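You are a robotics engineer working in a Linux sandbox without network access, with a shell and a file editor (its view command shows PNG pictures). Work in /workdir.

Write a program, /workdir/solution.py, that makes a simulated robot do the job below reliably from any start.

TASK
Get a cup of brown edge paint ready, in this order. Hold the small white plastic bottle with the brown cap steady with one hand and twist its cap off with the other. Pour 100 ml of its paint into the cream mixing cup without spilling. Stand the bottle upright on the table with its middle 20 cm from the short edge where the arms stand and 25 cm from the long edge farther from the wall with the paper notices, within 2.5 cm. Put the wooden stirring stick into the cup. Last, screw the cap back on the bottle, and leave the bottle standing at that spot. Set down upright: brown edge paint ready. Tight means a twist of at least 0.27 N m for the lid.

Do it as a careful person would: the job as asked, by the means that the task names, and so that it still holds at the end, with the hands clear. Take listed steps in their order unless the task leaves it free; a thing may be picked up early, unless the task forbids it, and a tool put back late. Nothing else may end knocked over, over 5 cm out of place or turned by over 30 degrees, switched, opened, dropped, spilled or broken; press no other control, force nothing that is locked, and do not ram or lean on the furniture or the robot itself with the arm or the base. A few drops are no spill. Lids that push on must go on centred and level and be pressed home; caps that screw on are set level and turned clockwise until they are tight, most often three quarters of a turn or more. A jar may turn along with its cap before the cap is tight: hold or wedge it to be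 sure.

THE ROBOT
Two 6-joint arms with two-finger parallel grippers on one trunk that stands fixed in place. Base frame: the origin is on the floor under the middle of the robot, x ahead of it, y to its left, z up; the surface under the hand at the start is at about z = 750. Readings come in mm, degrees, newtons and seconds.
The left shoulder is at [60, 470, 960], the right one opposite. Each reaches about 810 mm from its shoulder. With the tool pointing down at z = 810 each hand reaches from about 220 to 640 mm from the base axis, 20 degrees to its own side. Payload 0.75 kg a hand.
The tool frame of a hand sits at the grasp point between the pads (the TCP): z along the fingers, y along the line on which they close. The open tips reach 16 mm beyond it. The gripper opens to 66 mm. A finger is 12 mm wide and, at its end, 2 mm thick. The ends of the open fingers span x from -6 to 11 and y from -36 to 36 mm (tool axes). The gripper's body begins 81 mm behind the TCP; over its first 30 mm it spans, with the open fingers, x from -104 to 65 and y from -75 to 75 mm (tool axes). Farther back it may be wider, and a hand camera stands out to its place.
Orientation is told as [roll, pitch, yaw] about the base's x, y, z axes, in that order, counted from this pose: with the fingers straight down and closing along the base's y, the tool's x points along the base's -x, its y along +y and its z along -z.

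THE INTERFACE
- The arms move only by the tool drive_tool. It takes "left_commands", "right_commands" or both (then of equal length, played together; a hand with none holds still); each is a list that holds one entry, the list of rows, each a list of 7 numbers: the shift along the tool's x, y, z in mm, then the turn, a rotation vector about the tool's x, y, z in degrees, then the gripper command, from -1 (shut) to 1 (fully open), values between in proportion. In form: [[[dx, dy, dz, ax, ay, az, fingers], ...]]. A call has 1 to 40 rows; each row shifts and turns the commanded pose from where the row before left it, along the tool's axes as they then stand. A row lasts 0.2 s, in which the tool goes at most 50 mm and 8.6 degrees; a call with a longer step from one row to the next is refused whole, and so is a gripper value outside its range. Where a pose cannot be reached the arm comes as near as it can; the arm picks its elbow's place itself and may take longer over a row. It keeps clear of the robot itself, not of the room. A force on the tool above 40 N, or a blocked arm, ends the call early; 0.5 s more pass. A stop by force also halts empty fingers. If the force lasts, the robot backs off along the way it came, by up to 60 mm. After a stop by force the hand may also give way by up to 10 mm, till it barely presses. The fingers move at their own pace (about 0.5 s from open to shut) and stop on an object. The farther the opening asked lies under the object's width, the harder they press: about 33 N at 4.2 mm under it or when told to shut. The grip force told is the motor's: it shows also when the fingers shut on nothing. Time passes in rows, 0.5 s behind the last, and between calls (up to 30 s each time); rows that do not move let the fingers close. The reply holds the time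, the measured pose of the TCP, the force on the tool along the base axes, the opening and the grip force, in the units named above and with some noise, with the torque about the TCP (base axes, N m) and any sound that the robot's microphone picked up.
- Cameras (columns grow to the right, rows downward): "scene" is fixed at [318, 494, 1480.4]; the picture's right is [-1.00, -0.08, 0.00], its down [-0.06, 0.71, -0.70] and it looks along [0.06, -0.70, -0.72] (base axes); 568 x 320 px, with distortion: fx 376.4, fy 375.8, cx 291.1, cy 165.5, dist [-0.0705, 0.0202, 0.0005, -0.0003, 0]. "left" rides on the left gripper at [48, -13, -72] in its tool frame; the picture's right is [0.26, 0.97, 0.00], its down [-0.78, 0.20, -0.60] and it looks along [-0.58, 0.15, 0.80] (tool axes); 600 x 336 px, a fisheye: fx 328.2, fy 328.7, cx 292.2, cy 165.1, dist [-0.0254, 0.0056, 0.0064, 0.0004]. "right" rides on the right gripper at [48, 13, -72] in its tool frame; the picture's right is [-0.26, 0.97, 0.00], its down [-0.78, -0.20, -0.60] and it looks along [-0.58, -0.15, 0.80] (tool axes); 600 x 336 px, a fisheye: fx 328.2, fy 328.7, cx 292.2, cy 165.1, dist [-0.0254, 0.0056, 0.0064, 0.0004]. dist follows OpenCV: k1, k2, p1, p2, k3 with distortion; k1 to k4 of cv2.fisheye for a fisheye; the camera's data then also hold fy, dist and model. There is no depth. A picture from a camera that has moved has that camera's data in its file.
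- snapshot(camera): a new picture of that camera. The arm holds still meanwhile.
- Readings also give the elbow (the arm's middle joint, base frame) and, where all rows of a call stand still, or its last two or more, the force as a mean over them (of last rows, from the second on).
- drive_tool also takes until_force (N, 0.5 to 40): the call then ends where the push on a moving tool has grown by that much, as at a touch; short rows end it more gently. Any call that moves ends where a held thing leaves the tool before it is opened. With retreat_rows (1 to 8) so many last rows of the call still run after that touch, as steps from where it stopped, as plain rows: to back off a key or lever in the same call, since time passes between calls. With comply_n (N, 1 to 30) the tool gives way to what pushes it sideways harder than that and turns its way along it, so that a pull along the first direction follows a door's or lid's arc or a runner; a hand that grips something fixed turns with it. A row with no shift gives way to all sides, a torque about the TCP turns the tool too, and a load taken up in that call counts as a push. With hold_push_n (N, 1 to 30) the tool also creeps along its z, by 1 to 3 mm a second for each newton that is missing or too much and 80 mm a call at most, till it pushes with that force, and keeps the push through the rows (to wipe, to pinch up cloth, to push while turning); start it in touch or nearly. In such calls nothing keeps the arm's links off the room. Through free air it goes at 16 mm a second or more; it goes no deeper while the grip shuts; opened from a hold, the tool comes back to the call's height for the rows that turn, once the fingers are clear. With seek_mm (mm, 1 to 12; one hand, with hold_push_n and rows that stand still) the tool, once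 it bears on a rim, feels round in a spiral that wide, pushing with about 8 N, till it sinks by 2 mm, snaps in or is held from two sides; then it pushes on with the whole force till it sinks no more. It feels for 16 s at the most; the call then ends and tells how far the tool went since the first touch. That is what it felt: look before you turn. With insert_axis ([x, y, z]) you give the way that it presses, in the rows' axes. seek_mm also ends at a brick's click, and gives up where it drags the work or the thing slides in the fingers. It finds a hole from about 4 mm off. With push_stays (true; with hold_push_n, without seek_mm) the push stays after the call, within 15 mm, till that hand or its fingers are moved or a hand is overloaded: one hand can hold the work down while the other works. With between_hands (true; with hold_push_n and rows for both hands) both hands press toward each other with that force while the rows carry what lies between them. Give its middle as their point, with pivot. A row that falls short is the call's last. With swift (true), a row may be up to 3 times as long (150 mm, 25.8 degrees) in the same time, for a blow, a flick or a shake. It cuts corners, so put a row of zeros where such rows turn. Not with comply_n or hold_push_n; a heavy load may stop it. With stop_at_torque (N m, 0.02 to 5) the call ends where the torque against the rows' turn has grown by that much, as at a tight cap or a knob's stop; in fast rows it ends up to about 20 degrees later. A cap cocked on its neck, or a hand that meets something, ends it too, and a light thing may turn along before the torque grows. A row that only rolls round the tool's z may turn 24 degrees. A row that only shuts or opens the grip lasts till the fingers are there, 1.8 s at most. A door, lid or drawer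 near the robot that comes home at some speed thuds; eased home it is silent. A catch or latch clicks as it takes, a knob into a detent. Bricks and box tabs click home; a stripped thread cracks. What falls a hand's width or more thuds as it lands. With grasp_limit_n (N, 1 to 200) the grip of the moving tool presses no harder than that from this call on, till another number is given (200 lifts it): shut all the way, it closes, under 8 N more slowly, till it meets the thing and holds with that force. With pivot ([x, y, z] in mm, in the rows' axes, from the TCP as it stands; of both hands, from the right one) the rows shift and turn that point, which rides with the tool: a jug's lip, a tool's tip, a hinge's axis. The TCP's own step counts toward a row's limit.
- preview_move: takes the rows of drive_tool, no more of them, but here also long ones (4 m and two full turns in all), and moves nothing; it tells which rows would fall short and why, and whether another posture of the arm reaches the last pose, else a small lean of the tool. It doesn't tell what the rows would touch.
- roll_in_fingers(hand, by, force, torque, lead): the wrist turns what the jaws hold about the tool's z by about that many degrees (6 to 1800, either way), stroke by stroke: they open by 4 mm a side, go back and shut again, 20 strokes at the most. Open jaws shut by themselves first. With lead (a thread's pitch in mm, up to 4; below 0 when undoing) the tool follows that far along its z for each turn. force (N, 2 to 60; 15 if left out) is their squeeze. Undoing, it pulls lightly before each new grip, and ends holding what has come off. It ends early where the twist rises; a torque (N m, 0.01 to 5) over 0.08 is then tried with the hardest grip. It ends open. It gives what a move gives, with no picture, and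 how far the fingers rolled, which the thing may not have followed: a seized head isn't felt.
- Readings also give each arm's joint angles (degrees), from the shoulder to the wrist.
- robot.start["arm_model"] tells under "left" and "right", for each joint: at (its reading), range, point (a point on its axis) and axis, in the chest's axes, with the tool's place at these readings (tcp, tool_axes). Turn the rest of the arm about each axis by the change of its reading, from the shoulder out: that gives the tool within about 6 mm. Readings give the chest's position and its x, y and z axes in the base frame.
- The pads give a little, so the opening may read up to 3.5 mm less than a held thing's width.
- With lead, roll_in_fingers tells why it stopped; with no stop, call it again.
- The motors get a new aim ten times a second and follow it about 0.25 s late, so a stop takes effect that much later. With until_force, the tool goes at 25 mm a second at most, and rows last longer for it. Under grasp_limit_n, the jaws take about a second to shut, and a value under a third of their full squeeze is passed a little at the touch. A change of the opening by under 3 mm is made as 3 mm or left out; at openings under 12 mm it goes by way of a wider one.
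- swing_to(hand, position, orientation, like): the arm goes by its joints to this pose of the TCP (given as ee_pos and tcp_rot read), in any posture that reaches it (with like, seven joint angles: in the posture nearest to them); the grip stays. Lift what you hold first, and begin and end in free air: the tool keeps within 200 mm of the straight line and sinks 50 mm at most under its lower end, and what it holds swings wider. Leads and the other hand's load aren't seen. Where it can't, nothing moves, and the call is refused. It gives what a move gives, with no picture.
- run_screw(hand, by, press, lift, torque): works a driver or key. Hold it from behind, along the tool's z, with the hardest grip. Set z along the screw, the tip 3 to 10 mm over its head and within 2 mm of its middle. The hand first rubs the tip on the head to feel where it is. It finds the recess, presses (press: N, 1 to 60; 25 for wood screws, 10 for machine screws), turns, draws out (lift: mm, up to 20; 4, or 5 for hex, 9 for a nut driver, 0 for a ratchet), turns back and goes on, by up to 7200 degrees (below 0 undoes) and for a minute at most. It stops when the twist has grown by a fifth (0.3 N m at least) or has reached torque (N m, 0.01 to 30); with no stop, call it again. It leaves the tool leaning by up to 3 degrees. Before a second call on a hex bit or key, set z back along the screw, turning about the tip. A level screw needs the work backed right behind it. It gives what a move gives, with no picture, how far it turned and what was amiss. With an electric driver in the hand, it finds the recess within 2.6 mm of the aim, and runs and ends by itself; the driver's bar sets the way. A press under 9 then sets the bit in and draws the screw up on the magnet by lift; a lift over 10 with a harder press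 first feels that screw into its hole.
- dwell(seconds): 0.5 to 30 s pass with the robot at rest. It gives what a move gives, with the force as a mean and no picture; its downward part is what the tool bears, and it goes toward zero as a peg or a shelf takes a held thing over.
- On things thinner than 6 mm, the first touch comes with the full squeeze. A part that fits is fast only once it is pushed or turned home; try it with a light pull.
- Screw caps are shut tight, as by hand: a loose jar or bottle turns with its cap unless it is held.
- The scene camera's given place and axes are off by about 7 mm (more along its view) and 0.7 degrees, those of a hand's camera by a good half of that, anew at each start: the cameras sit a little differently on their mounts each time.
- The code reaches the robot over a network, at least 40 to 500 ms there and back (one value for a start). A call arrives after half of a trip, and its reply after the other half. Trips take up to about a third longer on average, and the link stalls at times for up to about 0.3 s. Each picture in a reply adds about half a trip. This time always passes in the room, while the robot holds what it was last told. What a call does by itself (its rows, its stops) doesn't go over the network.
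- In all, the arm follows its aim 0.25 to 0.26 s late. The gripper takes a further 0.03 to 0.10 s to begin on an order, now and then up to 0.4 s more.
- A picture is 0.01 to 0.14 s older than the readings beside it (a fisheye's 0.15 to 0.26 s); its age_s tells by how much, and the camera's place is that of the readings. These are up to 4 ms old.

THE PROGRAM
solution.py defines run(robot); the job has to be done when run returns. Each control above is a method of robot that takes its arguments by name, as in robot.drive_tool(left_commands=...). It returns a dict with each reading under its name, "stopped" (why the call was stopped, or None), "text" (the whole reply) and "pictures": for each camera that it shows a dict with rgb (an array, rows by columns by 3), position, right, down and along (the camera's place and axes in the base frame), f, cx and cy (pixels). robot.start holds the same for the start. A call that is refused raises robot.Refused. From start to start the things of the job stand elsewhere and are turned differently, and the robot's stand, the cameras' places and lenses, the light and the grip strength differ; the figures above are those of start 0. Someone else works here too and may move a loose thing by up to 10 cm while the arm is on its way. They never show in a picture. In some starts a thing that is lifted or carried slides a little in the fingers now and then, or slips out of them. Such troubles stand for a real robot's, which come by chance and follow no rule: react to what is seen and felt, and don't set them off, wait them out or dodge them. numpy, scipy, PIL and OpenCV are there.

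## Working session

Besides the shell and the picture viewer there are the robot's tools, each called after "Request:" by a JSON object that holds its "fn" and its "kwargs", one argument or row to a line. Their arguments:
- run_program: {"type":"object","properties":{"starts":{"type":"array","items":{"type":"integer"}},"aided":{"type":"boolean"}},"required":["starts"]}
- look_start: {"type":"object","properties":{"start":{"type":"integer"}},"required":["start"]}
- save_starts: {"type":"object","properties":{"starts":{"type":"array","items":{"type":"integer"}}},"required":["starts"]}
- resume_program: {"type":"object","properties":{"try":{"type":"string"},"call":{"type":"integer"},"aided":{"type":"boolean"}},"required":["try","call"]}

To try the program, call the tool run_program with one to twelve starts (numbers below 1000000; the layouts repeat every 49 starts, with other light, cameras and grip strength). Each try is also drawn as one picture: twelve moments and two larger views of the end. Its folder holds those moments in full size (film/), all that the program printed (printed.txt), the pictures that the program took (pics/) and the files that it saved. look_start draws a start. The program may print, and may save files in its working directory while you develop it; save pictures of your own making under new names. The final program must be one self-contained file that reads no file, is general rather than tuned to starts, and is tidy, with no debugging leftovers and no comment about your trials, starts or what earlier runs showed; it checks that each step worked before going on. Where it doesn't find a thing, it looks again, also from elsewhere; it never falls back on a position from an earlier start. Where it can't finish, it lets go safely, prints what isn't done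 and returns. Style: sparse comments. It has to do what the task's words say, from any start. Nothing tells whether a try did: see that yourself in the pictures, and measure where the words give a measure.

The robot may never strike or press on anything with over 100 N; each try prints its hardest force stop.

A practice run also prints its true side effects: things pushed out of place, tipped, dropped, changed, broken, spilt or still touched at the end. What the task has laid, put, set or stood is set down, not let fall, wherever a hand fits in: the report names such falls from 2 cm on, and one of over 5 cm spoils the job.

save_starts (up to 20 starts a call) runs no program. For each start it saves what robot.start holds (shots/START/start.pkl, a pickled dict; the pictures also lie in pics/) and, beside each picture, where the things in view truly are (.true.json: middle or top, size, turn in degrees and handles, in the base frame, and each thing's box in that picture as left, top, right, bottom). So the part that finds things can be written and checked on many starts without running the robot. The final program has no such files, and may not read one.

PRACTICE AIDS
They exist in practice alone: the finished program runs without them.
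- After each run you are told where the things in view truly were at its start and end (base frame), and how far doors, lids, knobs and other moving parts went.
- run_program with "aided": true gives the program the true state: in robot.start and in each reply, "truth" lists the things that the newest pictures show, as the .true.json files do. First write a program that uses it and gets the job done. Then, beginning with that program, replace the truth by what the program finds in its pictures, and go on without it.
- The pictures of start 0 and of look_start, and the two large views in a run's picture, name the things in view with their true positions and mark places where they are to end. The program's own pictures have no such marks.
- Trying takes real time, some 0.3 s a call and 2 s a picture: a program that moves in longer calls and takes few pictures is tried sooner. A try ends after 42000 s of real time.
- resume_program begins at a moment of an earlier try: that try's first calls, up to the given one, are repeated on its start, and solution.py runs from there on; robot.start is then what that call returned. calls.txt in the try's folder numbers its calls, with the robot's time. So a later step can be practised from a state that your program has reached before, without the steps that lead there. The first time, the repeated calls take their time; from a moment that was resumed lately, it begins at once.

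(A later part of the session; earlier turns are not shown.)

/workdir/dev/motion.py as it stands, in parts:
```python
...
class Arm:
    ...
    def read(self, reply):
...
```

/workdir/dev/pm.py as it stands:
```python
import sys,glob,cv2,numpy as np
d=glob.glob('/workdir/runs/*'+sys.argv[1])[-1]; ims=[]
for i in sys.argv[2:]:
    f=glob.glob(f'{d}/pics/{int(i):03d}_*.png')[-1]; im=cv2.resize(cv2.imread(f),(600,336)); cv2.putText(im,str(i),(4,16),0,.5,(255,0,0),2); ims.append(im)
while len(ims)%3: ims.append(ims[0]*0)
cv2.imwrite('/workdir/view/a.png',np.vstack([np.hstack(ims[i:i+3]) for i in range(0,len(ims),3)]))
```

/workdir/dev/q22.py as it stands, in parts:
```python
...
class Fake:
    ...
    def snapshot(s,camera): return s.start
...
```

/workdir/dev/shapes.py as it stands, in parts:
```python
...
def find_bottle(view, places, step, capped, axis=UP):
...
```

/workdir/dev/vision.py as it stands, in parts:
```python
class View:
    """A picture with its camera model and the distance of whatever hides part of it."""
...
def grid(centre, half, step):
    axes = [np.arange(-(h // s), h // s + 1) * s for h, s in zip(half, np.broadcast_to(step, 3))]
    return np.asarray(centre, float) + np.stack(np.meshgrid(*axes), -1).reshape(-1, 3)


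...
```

View /workdir/view/b.png

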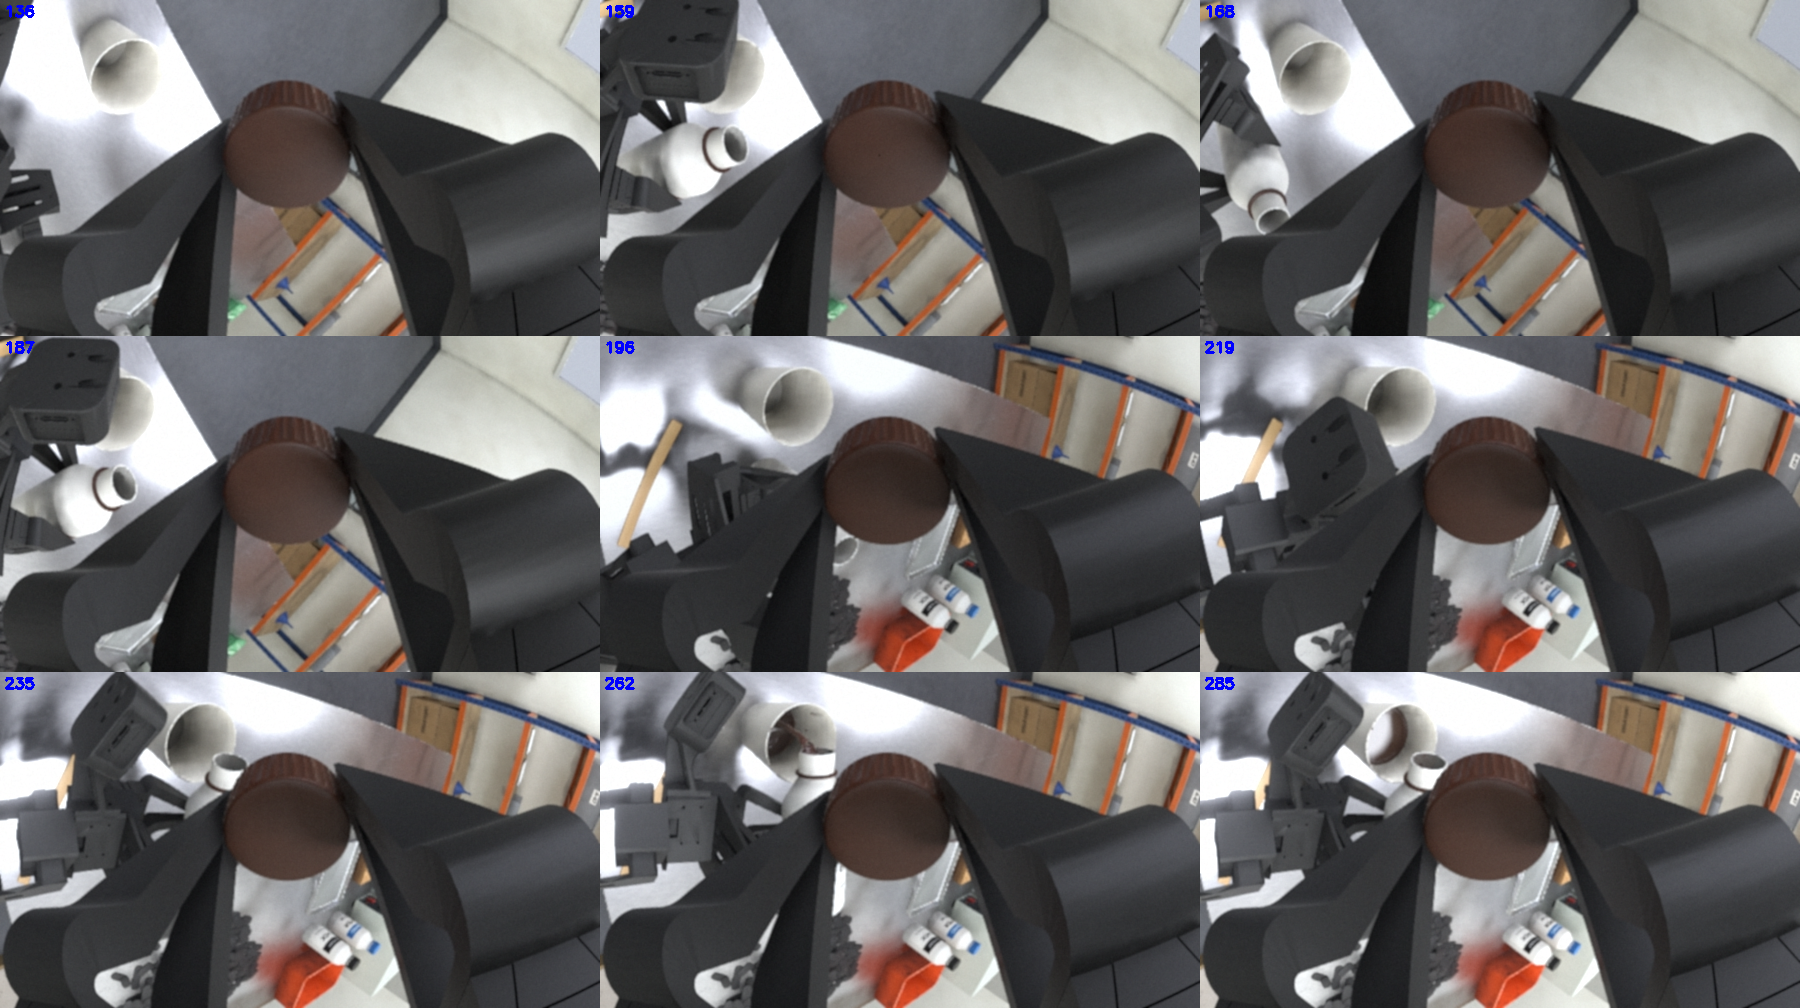

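View /workdir/view/a.png

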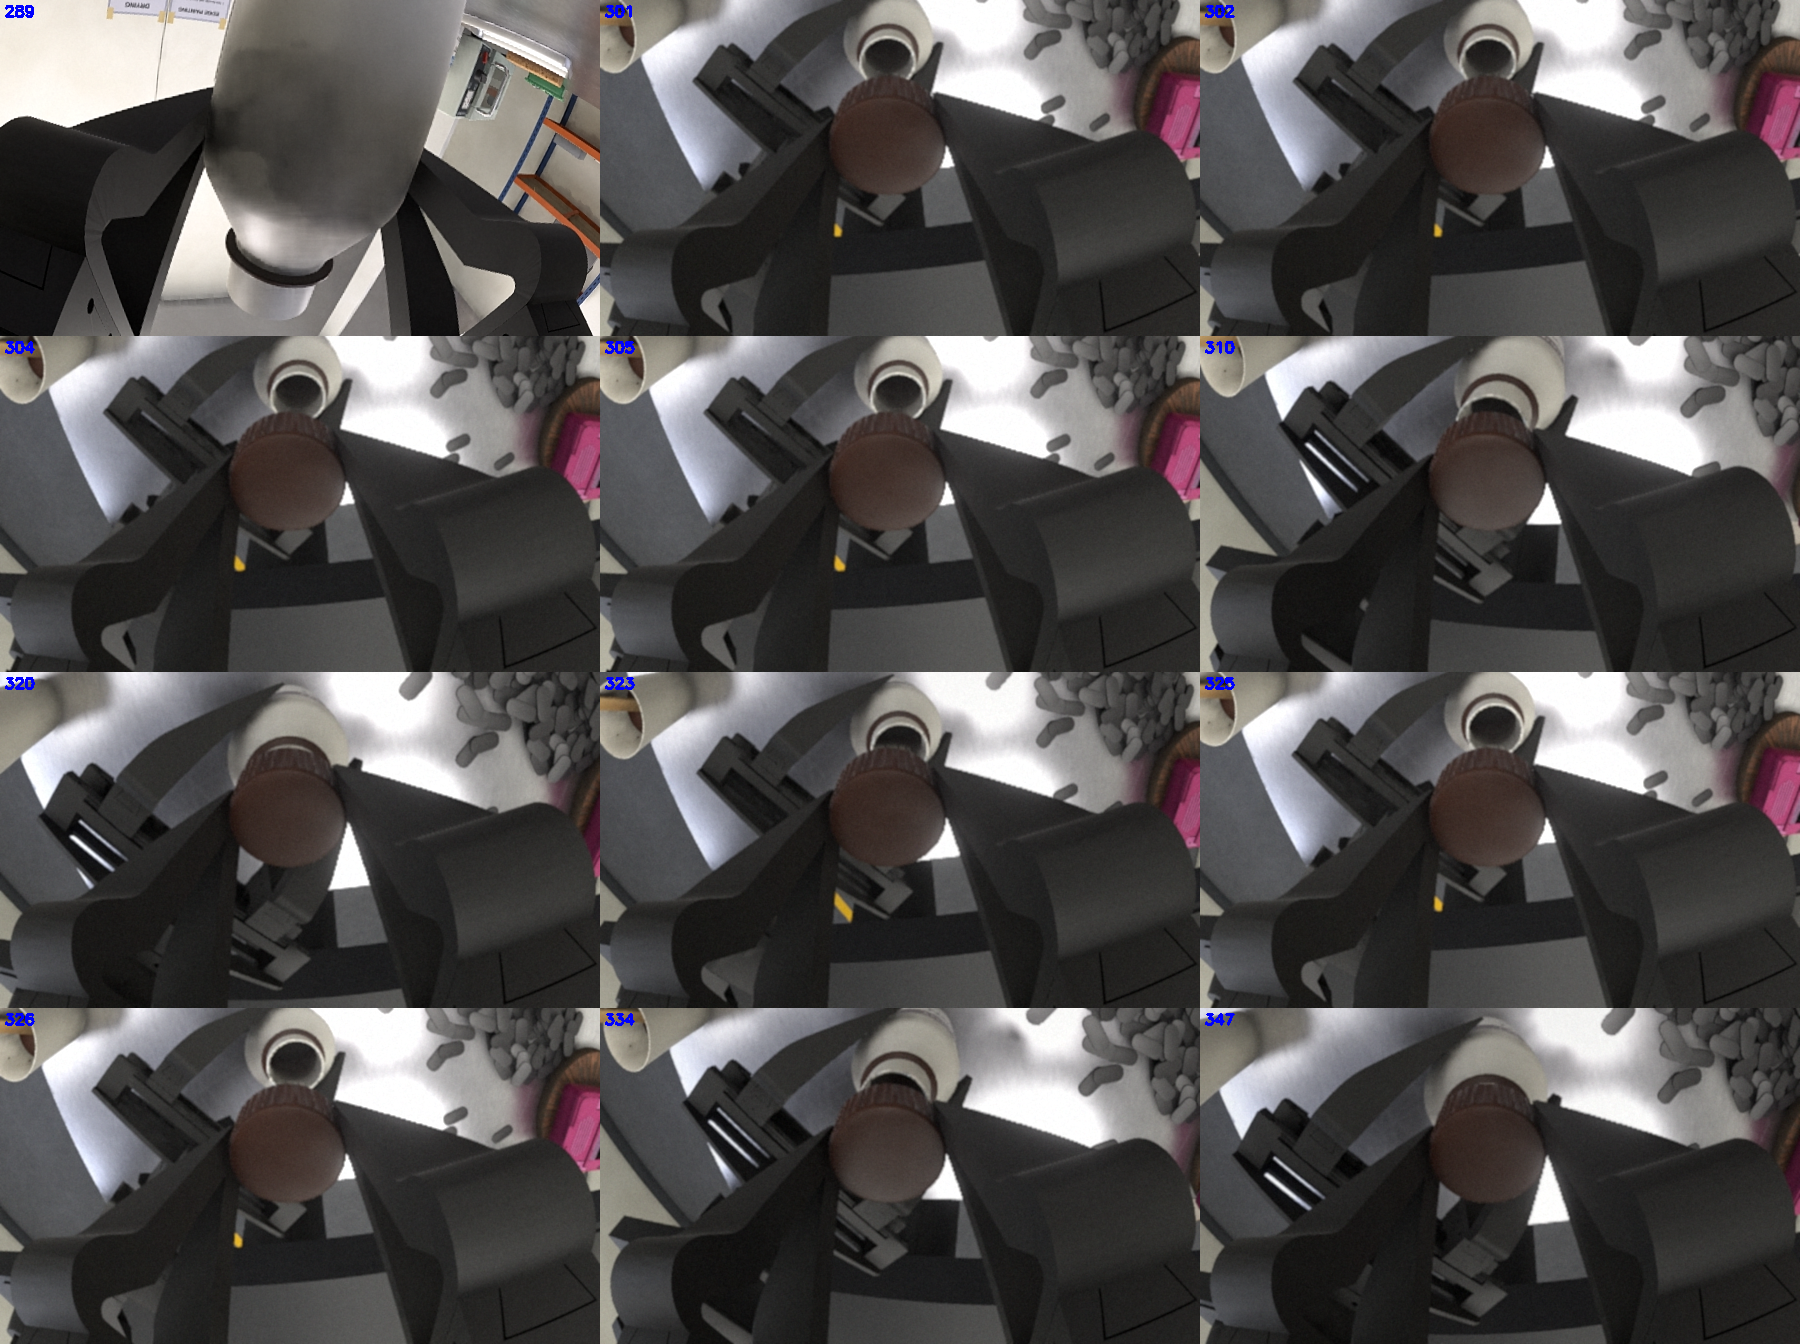

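```bash
cd /workdir; python dev/pm.py 057_start39208 351 353 354 358 360 361 366 368 369 373 376 382; awk 'NR>=262' runs/057_start39208/calls.txt | sed 's/ s drive_tool/d/; s/ s snapshot/S/' | tr '\n' ';'
```

```text
262 396.7d;263 405.8d;264 407.8d;265 408.1S;266 409.5S;267 411.7d;268 412.0S;269 413.4S;270 415.9d;271 416.9d;272 417.9d;273 418.9d;274 419.2S;275 421.5d;276 422.5d;277 424.9d;278 426.8d;279 428.5d;280 430.2d;281 433.0d;282 435.0d;283 435.3S;284 437.4d;285 440.2d;286 440.5S;287 442.9d;288 443.2S;289 444.6S;290 447.1d;291 448.2d;292 449.2d;293 450.2d;294 451.2d;295 452.2d;296 452.5S;297 454.8d;298 455.8d;299 456.9d;300 458.0d;301 459.0d;302 460.0d;303 462.4d;304 464.3d;305 466.1d;306 467.8d;307 470.6d;308 472.7d;309 473.0S;310 475.2d;311 478.0d;312 478.4S;313 480.5d;314 480.8S;315 482.2S;316 483.5d;317 484.6d;318 490.5d;319 490.8S;320 495.8d;321 496.1S;322 497.5S;323 498.7d;324 499.8d;325 505.6d;326 505.8S;327 511.0d;328 511.3S;329 512.8S;330 514.2d;331 515.3d;332 519.3d;333 519.6S;334 525.2d;335 525.5S;336 526.7S;337 528.1d;338 529.1d;339 535.2d;340 537.7d;341 538.0S;342 540.0d;343 541.0d;344 542.0d;345 543.0d;346 545.5d;347 546.5d;348 547.5d;349 549.0d;350 551.8d;351 552.1S;352 555.5d;353 557.4 s swing_to;354 561.0d;355 567.3d;356 569.9d;357 571.9d;358 573.3d;359 574.7d;360 576.1d;361 577.1d;362 578.1d;363 579.4d;364 581.6d;365 588.0d;
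```

View /workdir/view/a.png

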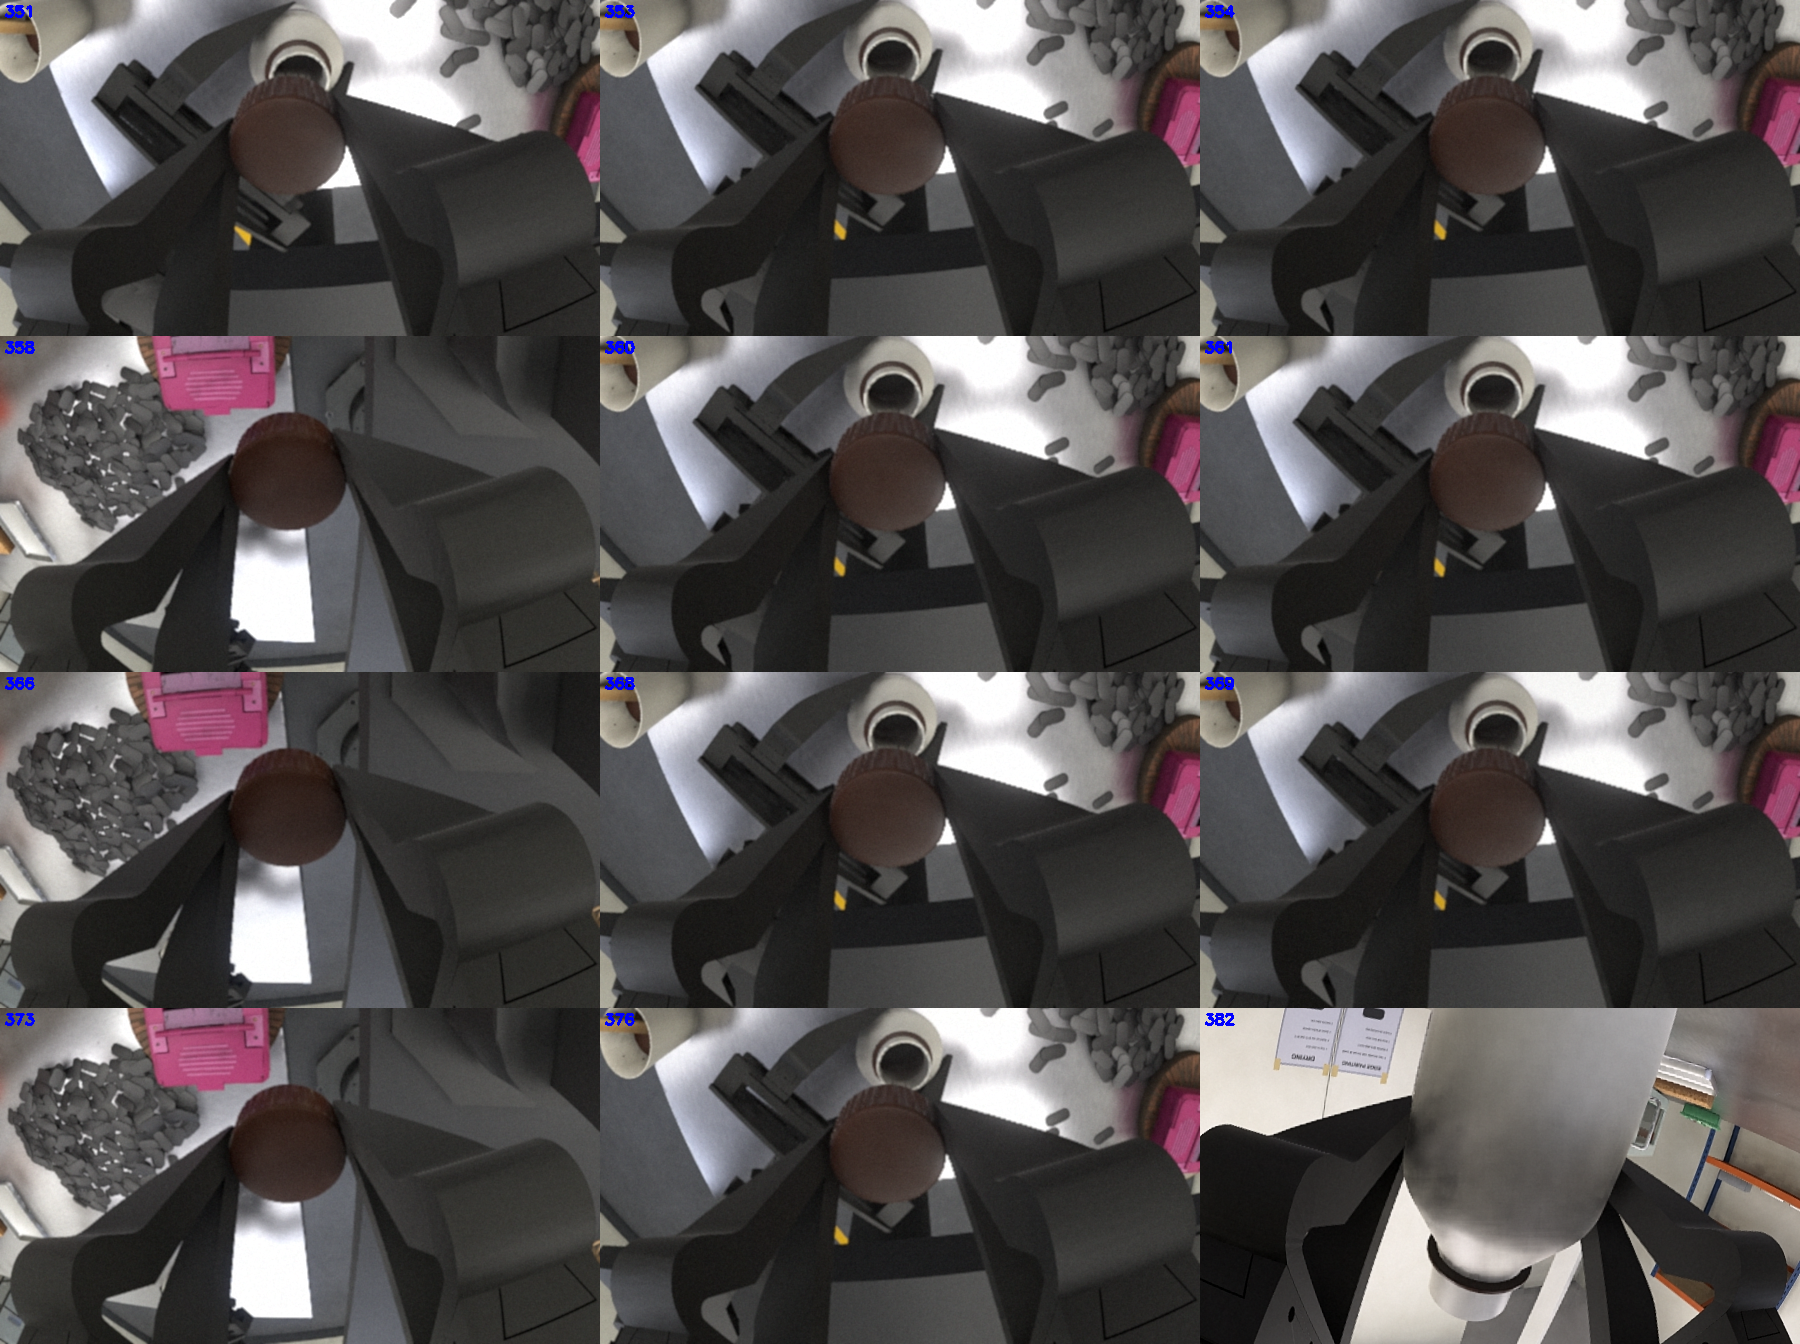

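View /workdir/runs/057_start39208/film.png

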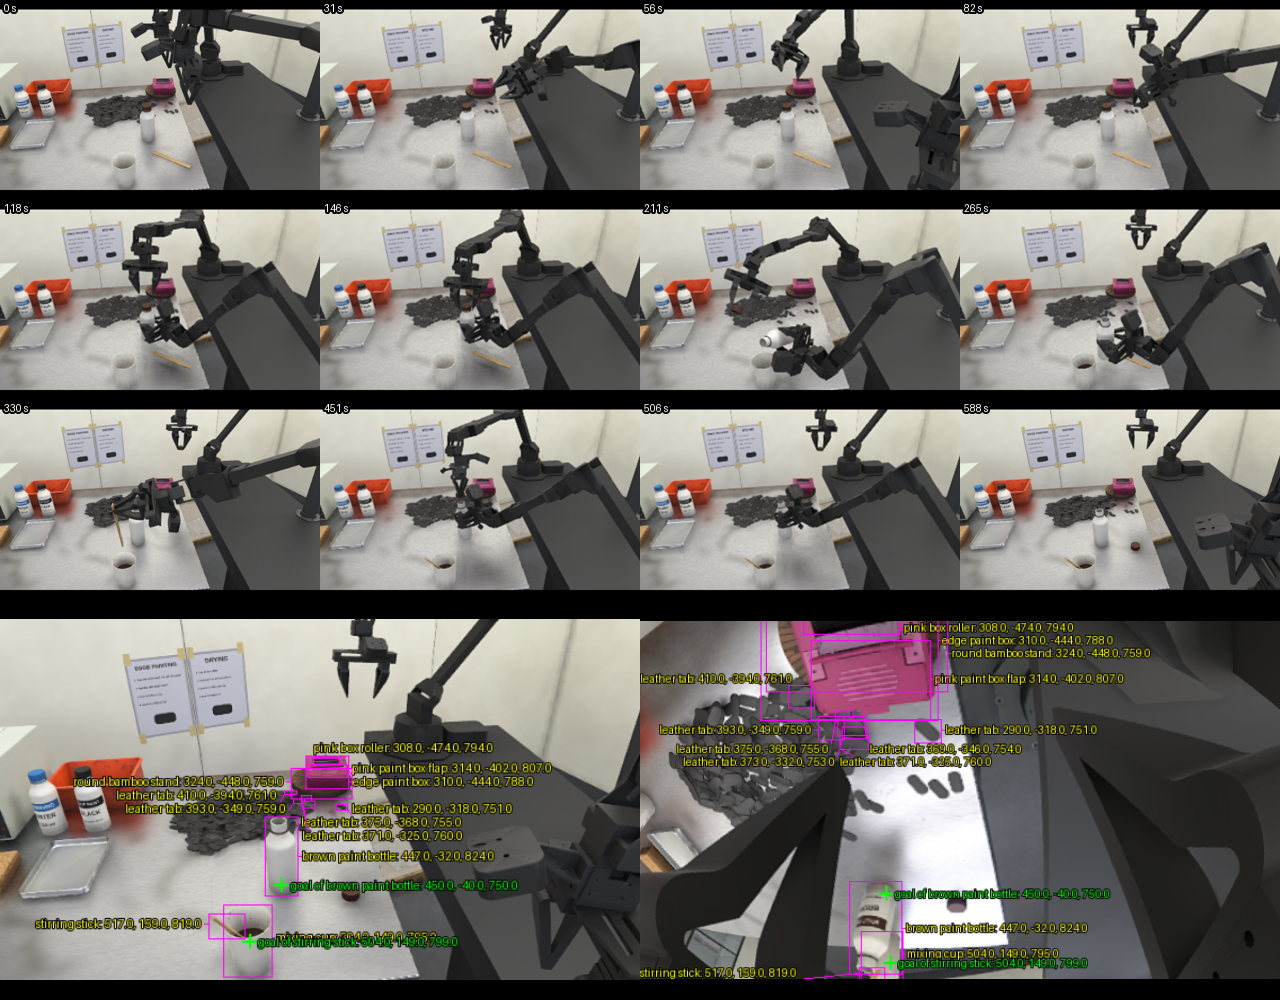

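```bash
cd /workdir; cat > solution.py <<'E'
def run(robot):
    r=robot.snapshot(camera='right')
    print({k:v for k,v in r.items() if k not in('pictures','text','truth','arm_model') and not k.startswith('chest')})
    for t in r['truth']:
        if t['name'] in('brown paint bottle','lid'): print(t)
    r=robot.snapshot(camera='left')
    for t in r['truth']:
        if t['name'] in('brown paint bottle','lid'): print(t)
    robot.snapshot(camera='scene')
E
cat dev/q26.py; grep -n "def find_bottle" -B2 -A32 dev/shapes.py; grep -n "def find_held_cap" -A30 dev/shapes.py; sed -n 137,222p dev/job.py
```

```text
exec(open('/workdir/dev/q14.py').read().split("if __name__")[0])
import glob,os
class A: width=32; holds='cap'
exec('def hide_hand'+open('/workdir/dev/job.py').read().split('def hide_hand')[1])
ims=[]
for a in sys.argv[1:]:
    r,i=a.split(':'); d=glob.glob('/workdir/runs/*'+r)[-1]; cam=mount(d)
    v=own(d,i,cam); hide_hand(v,A,np.zeros(3),np.eye(3),True)
    f=find_held_cap(v)
    print(a,f and (f.place,round(math.degrees(math.asin(-f.axis[0])),1),round(f.share,2)),round(find_held_cap.score,2))
    P=np.zeros((1,3))
    if f:
        l=Lathe(f.place,f.axis,v.eye); P=np.vstack([l.arc(16.1,7.8,-np.pi,np.pi,26)[0],l.arc(16.4,-8,-1,1,12)[0]])
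    v.rgb=np.clip(v.rgb*1.8,0,255)
    ims.append(zoom(v,v.project(P),c=v.project(np.array([0,0,4.])),half=85,k=2.6,txt=a))
mos(ims,4)
153-
154-
155:def find_bottle(view, places, step, capped, axis=UP):
156-    def check(lathe):
157-        white = view.colour(lathe.arc(23, -35, -1, 1, 9)[0])
158-        if capped:
159-            return any(is_brown(view.colour(lathe.arc(r, CAP_SEAT + h, -1, 1, 9)[0]), white) for r, h in ((16.5, 2), (10, 8)))
160-        return not view.colour(lathe.near_arc(15.8, -17.6, 9, share=0.7)[0]).mean() > 0.93 * white.mean()
161-
162-    return find_round(view, lambda lathe: bottle_outline(lathe, capped), places, step, axis, check)
163-
164-
165-def find_cap(view, places, step):
166-    def check(lathe):
167-        return is_brown(view.colour(lathe.arc(9, 8, 0, 6, 9)[0]), view.colour(lathe.arc(45, -8, 0, 6, 15)[0]))
168-
169-    return find_round(view, lambda lathe: join(cap_outline(lathe), lathe.near_arc(16.4, -8, 18, DARK_IN)), places, step, UP, check)
170-
171-
172-def find_cup(view, places, step):
173-    def check(lathe):
174-        wall = view.colour(lathe.far_arc(32, -10, 12)[0])
175-        return bool(wall.mean() > 0.3 * np.percentile(view.rgb, 95) and wall.max() < 1.6 * wall.min())
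176-
177-    return find_round(view, cup_outline, places, step, UP, check)
178-
179-
180-def slid(x, point, axis):
181-    """A held thing's point and axis after a shift and a turn in the plane of the pads, and a little give across it."""
182-    turn = ry(x[2]) @ rz(x[4])
183-    return turn @ point + [x[0], x[3], x[1]], turn @ axis
184-
185-
186-def find_slide(view, outline):
187-    """The slide at which a held thing's outline fits best, or None."""
212:def find_held_cap(view):
213-    """The cap as a hand's camera sees it between the fingers, in the tool frame, or None."""
214-    red = cv2.GaussianBlur(np.log((view.rgb[..., 0] + 12) / (view.rgb[..., 1:].mean(-1) + 12)), (0, 0), 1.5)
215-    red = np.clip((red - np.median(red)) / 0.12, 0, 1)
216-    grain, fine = view.grain(1.5), view.grain(0.8)
217-
218-    def scores(places, axis, sight=None):
219-        lathe = Lathe(places, axis, view.eye, sight)
220-        P, T = held_cap_outline(lathe)[:2]
221-        # The ribs of the wall end where the smooth top begins.
222-        wall, top = [np.concatenate([lathe.arc(16.4, h, -0.8, 0.8, 24)[0] for h in heights], -2) for heights in ((3, 6), (9.5, 12))]
223-        ribs = agreement(view, fine, wall, axis) - agreement(view, fine, top, axis)
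224-        uv = view.project(P[..., 20:, :])
225-        normal = unit(view.project((P + 0.1 * T)[..., 20:, :]) - uv)[..., ::-1] * [1, -1]
226-        normal *= np.sign(((view.project(places)[..., None, :] - uv) * normal).sum(-1, keepdims=True))
227-        step = np.mean([view.sample(uv + t * normal, red) - view.sample(uv - t * normal, red) for t in (2.5, 6)], (0, -1))
228-        return step + agreement(view, grain, P, T) + ribs
229-
230-    places, starts, best = grid([0, 0, 7], [12, 0, 10], 1.0), [], None
231-    for turn in range(-54, 46, 3):
232-        score = scores(places, ry(turn) @ -UP)
233-        starts.append((score.max(), *places[score.argmax()], turn, 0))
234-    for _, *x in sorted(starts)[-4:]:
235-        sight = Lathe(x[:3], ry(x[3]) @ -UP, view.eye).sight
236-        x, _, share, spread = fit(view, lambda x: held_cap_outline(Lathe(x[:3], ry(x[3]) @ rx(x[4]) @ -UP, view.eye, sight)), x, [2, 1, 2, 3, 1.5], (3, 2))
237-        score = scores(x[:3], ry(x[3]) @ rx(x[4]) @ -UP, sight)
238-        if not best or score > best[0]:
239-            best = score, Sighting(x[:3], ry(x[3]) @ -UP, share, spread)
240-    find_held_cap.score = best[0]  #D
241-    return best[1] if best[0] > 0.6 else None
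242-
    def bottle_slid(self):
        """Measure how the bottle lies in the left hand, and tell whether that has changed."""
        arm, view = self.left, self.own_view(self.left)
        if arm.width < 40:
            raise Stuck("the bottle has slipped out of the hand")
        x = find_slide(view, lambda x: held_bottle_outline(Lathe(*slid(x, arm.mouth, arm.up), view.eye)))
        note("bottle in hand", *find_slide.last, arm.mouth)  #D
        if x is None or norm(x) < 5.5:
            return False
        arm.mouth, arm.up = slid(x, arm.mouth, arm.up)
        arm.load = bottle_balls(arm.mouth, arm.up)
        return True

    def peer(self, arm, poses, points, unlike=()):
        """Look from the one of those poses that shows most of the points and is turned well away from those in unlike."""
        field, other, choices = self.field(arm), arm.other.balls(), []
        if self.mouth is not None:
            other = np.vstack([other, bottle_balls(self.mouth, UP)])
        for p, R in poses:
            seen = field.sees((points - p) @ R) & in_sight(p + R @ field.eye, points, other)
            likeness = sum(max(0, np.trace(R.T @ used) - 1) for used in unlike)
            choices.append((80 - 80 * seen.mean() + 25 * likeness, [(p, R)], None))
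        self.travel(arm, self.plan(arm, choices, "look", need=25, want=50)[0][0])
        return self.look(arm.name)

    def scan(self, shows, arm):
        """Whether shows(view) holds for the scene camera, or else for the hand's camera at one place or another."""
        if shows(self.look("scene")):
            return True
        found = False
        for place in ((420, -60), (350, 80), (560, 60), (560, -140), (340, -200)):
            with contextlib.suppress(Stuck):
                target = np.array([*place, TABLE + 50])
                poses = self.viewpoints(arm, target, (300, 360), (60, 75), range(0, 360, 30))
                found = found or bool(shows(self.peer(arm, poses, grid(target, [120, 120, 0], 40))))
        self.park(arm)
        return found

    def places(self, view, name, near, reach):
        """Where in the arms' common field the thing's top may seem to be, given how little is known of a hand camera's tilt."""
        tilt = math.sqrt(np.diag(self.known.P)[self.known.part[view.camera]][4])
        places = grid([*near[:2], self.HEIGHT[name]], [reach, reach, 12 * tilt * view.fisheye], [5, 5, 8])
        away = lambda point: np.linalg.norm((places - point)[:, :2], axis=1)
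        good = np.maximum(away(self.left.shoulder), away(self.right.shoulder)) < self.WORK_SPAN
        return places[good & (away(self.mistaken[name]) > 45) if name in self.mistaken else good]

    def spot_bottle(self, view, near=(475, -30), reach=340):
        found = find_bottle(view, self.places(view, "bottle", near, reach), 5, self.capped)
        return found and self.learn_round(view, "bottle", found)

    def spot_cup(self, view, near=(475, -30), reach=340, share=0.5):
        places = self.places(view, "cup", near, reach)
        if "bottle" not in (self.left.holds, self.right.holds):
            view.hide_balls(bottle_balls(self.mouth, UP))
            places = places[np.linalg.norm((places - self.mouth)[:, :2], axis=1) > 58]
        found = find_cup(view, places, 5)
        return found and found.share > share and self.learn_round(view, "cup", found)

    def hide_things(self, view):
        view.hide_balls(bottle_balls(self.mouth, UP))
        view.hide_balls(chain(self.cup - 15 * UP, self.cup - 65 * UP, [36, 33, 30]))

    def spot_stick(self, view, near=(450, -30), reach=380):
        self.hide_things(view)
        found = find_stick(view, near, reach, lambda P: self.on_table(P, 0, 600))
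        self.stick = self.stick if found is None else found
        return found is not None

    def spot_cap(self, view, near=(450, -80), reach=340):
        self.hide_things(view)
        places = grid([*near[:2], TABLE + 8], [reach, reach, 4 * view.fisheye], 3)
        found = find_cap(view, places[self.on_table(places, 0, 600)], 3)
        note("cap", view.camera, found and (found.place, np.degrees(found.axis[:2]), found.share))  #D
        self.cap = found.place if found else self.cap
        return bool(found)

    def seek(self, name, arm):
        if not self.scan(getattr(self, "spot_" + name), arm):
            raise Stuck(f"the {name} is not to be found")

    def cup_moved(self, view=None):
        """Whether the view shows that the cup was shifted, or None if it does not show the cup."""
        before = self.cup
        return norm(self.cup - before) > 8 if self.spot_cup(view or self.look("scene"), self.cup, 130, 0.65) else None

    def sight_bottle(self, arm, reach):
```

Request:
{"fn": "resume_program", "kwargs": {
  "try": "057_start39208",
  "call": 282,
  "aided": true
}}

```text
start 39208: the program ran to its end; ended at 436 s after 3 calls; force stops 1, the hardest at 41 N; side effects: brown bottle is still touched; brown bottle/cap is still touched; picture: runs/058_start39208/film.png
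truly, at the start (base frame, mm): brown paint bottle middle [420.0, -61.0, 824.0], turned 18.0 degrees; mixing cup middle [504.0, 149.0, 795.0], turned -12.0 degrees; steel table top [880.0, -170.0, 750.0], turned -90.0 degrees; stirring stick middle [349.0, 73.0, 752.0], turned 142.0 degrees; lid middle [420.0, -61.0, 893.0], turned 18.0 degrees; leather tab middle [389.0, -222.0, 751.0], turned -40.0 degrees; leather tab middle [449.0, -174.0, 751.0], turned -45.0 degrees; leather tab middle [296.0, -236.0, 751.0], turned -66.0 degrees; leather tab middle [397.0, -236.0, 753.0], turned -79.0 degrees; leather tab middle [320.0, -247.0, 751.0], turned -68.0 degrees; leather tab middle [420.0, -225.0, 752.0], turned 75.0 degrees; leather tab middle [432.0, -220.0, 754.0], turned 33.0 degrees; leather tab middle [274.0, -243.0, 751.0], turned -88.0 degrees; leather tab middle [469.0, -208.0, 758.0], turned 1.0 degrees; leather tab middle [466.0, -218.0, 756.0], turned -33.0 degrees; leather tab middle [459.0, -227.0, 757.0], turned 5.0 degrees
truly, at the end (base frame, mm): brown paint bottle middle [436.0, -79.0, 826.0], turned 15.0 degrees; mixing cup middle [504.0, 149.0, 795.0], turned -12.0 degrees; steel table top [880.0, -170.0, 750.0], turned -90.0 degrees; stirring stick middle [517.0, 159.0, 819.0], turned 34.0 degrees; lid middle [442.0, -84.0, 907.0], turned -46.0 degrees; leather tab middle [449.0, -174.0, 751.0], turned -45.0 degrees; leather tab middle [469.0, -208.0, 758.0], turned 1.0 degrees; leather tab middle [476.0, -203.0, 753.0], turned 3.0 degrees; leather tab middle [466.0, -218.0, 756.0], turned -33.0 degrees; leather tab middle [432.0, -220.0, 754.0], turned 33.0 degrees; leather tab middle [485.0, -214.0, 751.0], turned -13.0 degrees; leather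 tab middle [458.0, -221.0, 752.0], turned 15.0 degrees; leather tab middle [466.0, -224.0, 754.0], turned 3.0 degrees; leather tab middle [512.0, -206.0, 752.0], turned 7.0 degrees; leather tab middle [459.0, -227.0, 757.0], turned 5.0 degrees; leather tab middle [495.0, -220.0, 758.0], turned -39.0 degrees
truly, parts that move: pink paint box flap turns from 0 (shut) to 115 (open) degrees: -0 at the start, -0 to -0 on the way, -0 at the end; pink box roller turns from 0 (shut) to 360 (open) degrees: 0 at the start, 0 to 0 on the way, 0 at the end
{'stopped': None, 'taken': ''}
{'name': 'brown paint bottle', 'centre': [436.0, -79.0, 826.0], 'size': [56.0, 56.0, 148.0], 'yaw': 15.0, 'tilt': 6, 'foot_top_z': [748.0, 903.0]}
{'name': 'lid', 'centre': [442.0, -84.0, 907.0], 'size': [34.0, 34.0, 16.0], 'yaw': -46.0, 'tilt': 2, 'foot_top_z': [899.0, 916.0]}
{'name': 'brown paint bottle', 'centre': [436.0, -79.0, 826.0], 'size': [56.0, 56.0, 148.0], 'yaw': 15.0, 'tilt': 6, 'foot_top_z': [748.0, 903.0]}
{'name': 'lid', 'centre': [442.0, -84.0, 907.0], 'size': [34.0, 34.0, 16.0], 'yaw': -46.0, 'tilt': 2, 'foot_top_z': [899.0, 916.0]}
```

Request:
{"fn": "resume_program", "kwargs": {
  "try": "057_start39208",
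  "call": 315,
  "aided": true
}}

```text
start 39208: the program ran to its end; ended at 484 s after 3 calls; force stops 0; side effects: brown bottle is still touched; brown bottle/cap is still touched; picture: runs/059_start39208/film.png
truly, at the start (base frame, mm): brown paint bottle middle [420.0, -61.0, 824.0], turned 18.0 degrees; mixing cup middle [504.0, 149.0, 795.0], turned -12.0 degrees; steel table top [880.0, -170.0, 750.0], turned -90.0 degrees; stirring stick middle [349.0, 73.0, 752.0], turned 142.0 degrees; lid middle [420.0, -61.0, 893.0], turned 18.0 degrees; leather tab middle [389.0, -222.0, 751.0], turned -40.0 degrees; leather tab middle [449.0, -174.0, 751.0], turned -45.0 degrees; leather tab middle [296.0, -236.0, 751.0], turned -66.0 degrees; leather tab middle [397.0, -236.0, 753.0], turned -79.0 degrees; leather tab middle [320.0, -247.0, 751.0], turned -68.0 degrees; leather tab middle [420.0, -225.0, 752.0], turned 75.0 degrees; leather tab middle [432.0, -220.0, 754.0], turned 33.0 degrees; leather tab middle [274.0, -243.0, 751.0], turned -88.0 degrees; leather tab middle [469.0, -208.0, 758.0], turned 1.0 degrees; leather tab middle [466.0, -218.0, 756.0], turned -33.0 degrees; leather tab middle [459.0, -227.0, 757.0], turned 5.0 degrees
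truly, at the end (base frame, mm): brown paint bottle middle [434.0, -79.0, 826.0], turned 15.0 degrees; mixing cup middle [504.0, 149.0, 795.0], turned -12.0 degrees; steel table top [880.0, -170.0, 750.0], turned -90.0 degrees; stirring stick middle [517.0, 159.0, 819.0], turned 34.0 degrees; lid middle [440.0, -85.0, 969.0], turned -45.0 degrees; leather tab middle [449.0, -174.0, 751.0], turned -45.0 degrees; leather tab middle [469.0, -208.0, 758.0], turned 1.0 degrees; leather tab middle [476.0, -203.0, 753.0], turned 3.0 degrees; leather tab middle [466.0, -218.0, 756.0], turned -33.0 degrees; leather tab middle [432.0, -220.0, 754.0], turned 33.0 degrees; leather tab middle [485.0, -214.0, 751.0], turned -13.0 degrees; leather tab middle [458.0, -221.0, 752.0], turned 15.0 degrees; leather tab middle [466.0, -224.0, 754.0], turned 3.0 degrees; leather tab middle [459.0, -227.0, 757.0], turned 5.0 degrees; leather tab middle [512.0, -206.0, 752.0], turned 7.0 degrees; leather tab middle [420.0, -225.0, 752.0], turned 75.0 degrees
{'stopped': None, 'taken': ''}
{'name': 'brown paint bottle', 'centre': [434.0, -79.0, 826.0], 'size': [56.0, 56.0, 148.0], 'yaw': 15.0, 'tilt': 6, 'foot_top_z': [748.0, 903.0]}
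{'name': 'lid', 'centre': [440.0, -85.0, 969.0], 'size': [34.0, 34.0, 16.0], 'yaw': -45.0, 'tilt': 1, 'foot_top_z': [960.0, 977.0]}
{'name': 'brown paint bottle', 'centre': [434.0, -79.0, 826.0], 'size': [56.0, 56.0, 148.0], 'yaw': 15.0, 'tilt': 6, 'foot_top_z': [748.0, 903.0]}
{'name': 'lid', 'centre': [440.0, -85.0, 969.0], 'size': [34.0, 34.0, 16.0], 'yaw': -45.0, 'tilt': 1, 'foot_top_z': [960.0, 977.0]}
```

```bash
cd /workdir; cp dev/final_057.py.txt solution.py
```

```text
(no output)
```

```bash
cd /workdir; cmp solution.py dev/final_057.py.txt && echo same; cat > dev/q32.py <<'E'
import json,numpy as np,sys,pickle,glob
from PIL import Image
np.set_printoptions(precision=1,suppress=True,linewidth=200)
exec(open('/workdir/dev/final_057.py.txt').read())
def pic(d,n):
    f=glob.glob(f'{d}/pics/{int(n):03d}_*.png')[-1]; j=json.load(open(f[:-3]+'json')); j['rgb']=np.array(Image.open(f).convert('RGB')); return j,f.split('_')[-1][:-4]
if __name__=='__main__':
    d=glob.glob('/workdir/runs/*'+sys.argv[1])[-1]; near=eval(sys.argv[2]); capped=int(sys.argv[3])
    for n in sys.argv[4:]:
        j,c=pic(d,n); v=View(j,c)
        f=find_bottle(v,grid(near,[36,36,15],3),3,capped)
        print(n,c,f and (f.place,np.degrees(f.axis[:2]),round(f.share,2)), 'eye',v.eye)
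E
python dev/q32.py 057_start39208 "[440,-84,898]" 0 301 305 310 326 354 361 369 376; python dev/q32.py 057_start39208 "[420,-61,898]" 1 74 85 97; python dev/q32.py 057_start39208 "[420,-61,898]" 0 116; grep -n "def find_slide" -A22 dev/shapes.py; grep -n "def bottle_put" -A8 dev/job.py; grep -n "def find_round" -A26 dev/shapes.py
```

```text
same
301 right (array([436.1, -74.9, 894.2]), array([-3.7,  0.1]), np.float64(0.87)) eye [ 480.5  -84.3 1051.6]
305 right (array([435.9, -74.9, 894.7]), array([-4.1, -0.3]), np.float64(0.86)) eye [ 481.2  -81.7 1054.6]
310 right (array([434.1, -76.1, 896.5]), array([-3.1,  0.2]), np.float64(0.84)) eye [ 480.7 -104.5 1006.8]
326 right (array([439.8, -78. , 895.7]), array([-0.5, -4.3]), np.float64(0.9)) eye [ 481.   -83.5 1049.2]
354 right (array([439.7, -76.5, 889.9]), array([ 2.5, -1.6]), np.float64(0.77)) eye [ 483.8  -88.4 1052.3]
361 right (array([439.4, -79.1, 896. ]), array([-0.4, -4.8]), np.float64(0.85)) eye [ 481.6  -88.1 1049.7]
369 right (array([440.1, -79.7, 897.9]), array([ 0.7, -4.4]), np.float64(0.83)) eye [ 485.7  -87.3 1051.3]
376 right (array([440.1, -79.2, 890.2]), array([ 2.8, -0.9]), np.float64(0.78)) eye [ 482.5  -86.2 1059.9]
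74 right (array([420.3, -55.4, 896.1]), array([-2. ,  0.9]), np.float64(0.86)) eye [ 445.   -14.9 1035.6]
85 right (array([418.2, -55.6, 895.4]), array([-2.4,  0.7]), np.float64(0.85)) eye [ 443.6  -15.1 1003.1]
97 right (array([417. , -55.3, 894.7]), array([-2.6,  0.6]), np.float64(0.8)) eye [445.1 -12.2 974.1]
116 right (array([420.5, -53.1, 898.7]), array([-2.5,  0.5]), np.float64(0.83)) eye [ 459.   -36.2 1033.7]
186:def find_slide(view, outline):
187-    """The slide at which a held thing's outline fits best, or None."""
188-    grain, fits = view.grain(2.5), []
189-    for turn in (-12, -6, 0, 6, 12):
190-        starts = sorted(itertools.product(range(-8, 25, 3), range(-15, 16, 3), [turn], [0], [0]), key=lambda x: -agreement(view, grain, *outline(x)[:2]))
191-        fits += [fit(view, outline, x, [6, 6, 4, 1, 2], (8, 5, 3, 2)) for x in (*starts[:3], [0, 0, turn / 2, 0, 0])]
192-    best = max(fits, key=lambda found: found.share - 0.005 * norm(found.x) + 0.01 * min(found.x[0], 0))
193-    find_slide.last = best.x, best.share  #D
194-    return best.x if best.share > 0.55 else None
195-
196-
197-def held_bottle_outline(lathe):
198-    """The bottle as a hand's camera sees it from close by and from below."""
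199-    wall, cone = lathe.limb(28, -46), lathe.limb(27.6, -43, -0.58)
200-    return join(lathe.walls(28, -120, 28, -47, 16), lathe.arc(27.6, -43, cone, wall, 6), lathe.arc(27.6, -43, -cone, -wall, 6),
201-                lathe.walls(27.4, -42, 15.4, -22, 5), lathe.near_arc(16.4, -17, 20, DARK_IN))
202-
203-
204-def held_cap_outline(lathe):
205-    """Twenty points of the line between the cap's top and wall, then its silhouette."""
206-    if lathe.sight[1] < 18:
207-        return lathe.arc(16.1, 7.8, -np.pi, 3 * np.pi, 40)
208-    return join(lathe.near_arc(16.2, 7.45, 20, DARK_LINE, 0.8), lathe.far_arc(16.1, 7.8, 30), lathe.walls(16.5, -8, 16.5, 7, 2),
269:    def bottle_put(self, mouth):
270-        self.mouth, self.known["bottle"][:] = mouth, mouth[:2]
271-        self.known.loosen("bottle", 0.01)
272-
273-    def survey(self):
274-        for _ in range(3):
275-            self.known, self.shifts, self.cup = Estimate(), 0, None
276-            try:
277-                self.seek("bottle", self.right)
137:def find_round(view, outline, places, step, axis, check):
138-    """Where a round thing's outline fits best, or None."""
139-    best = None
140-    sigma = [20, 20, np.ptp(places[:, 2]) / 2 + (4.0 if view.fisheye else 0.3), *[2.5 if view.fisheye else 0.5] * 2]
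141-    for place in search(view, lambda P: outline(Lathe(P, axis, view.eye)), places, step, 5):
142-        pixels, sight = step * view.f[0] / norm(place - view.eye), Lathe(place, axis, view.eye).sight
143-        x, _, share, spread = fit(view, lambda x: outline(Lathe(x[:3], lean(axis, x[3:]), view.eye, sight)), [*place, 0, 0],
144-                                  sigma, (max(3, round(1.5 * pixels)), 3, 2, 2))
145-        if share > (best.share if best else 0.5) and check(Lathe(x[:3], lean(axis, x[3:]), view.eye)):
146-            best = Sighting(x[:3], lean(axis, x[3:]), share, spread)
147-    return best
148-
149-
150-def is_brown(colour, white):
151-    r, g, b = colour / white
152-    return bool(g < 0.7 and r > max(1.05 * g, g + 0.022, 0.96 * b) and g > 0.8 * b)
153-
154-
155-def find_bottle(view, places, step, capped, axis=UP):
156-    def check(lathe):
157-        white = view.colour(lathe.arc(23, -35, -1, 1, 9)[0])
158-        if capped:
159-            return any(is_brown(view.colour(lathe.arc(r, CAP_SEAT + h, -1, 1, 9)[0]), white) for r, h in ((16.5, 2), (10, 8)))
160-        return not view.colour(lathe.near_arc(15.8, -17.6, 9, share=0.7)[0]).mean() > 0.93 * white.mean()
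161-
162-    return find_round(view, lambda lathe: bottle_outline(lathe, capped), places, step, axis, check)
163-
```

```bash
cd /workdir; python dev/pm.py 057_start39220 41 51 63 86 120 511 588 648 695 713 733 764
```

```text
(no output)
```

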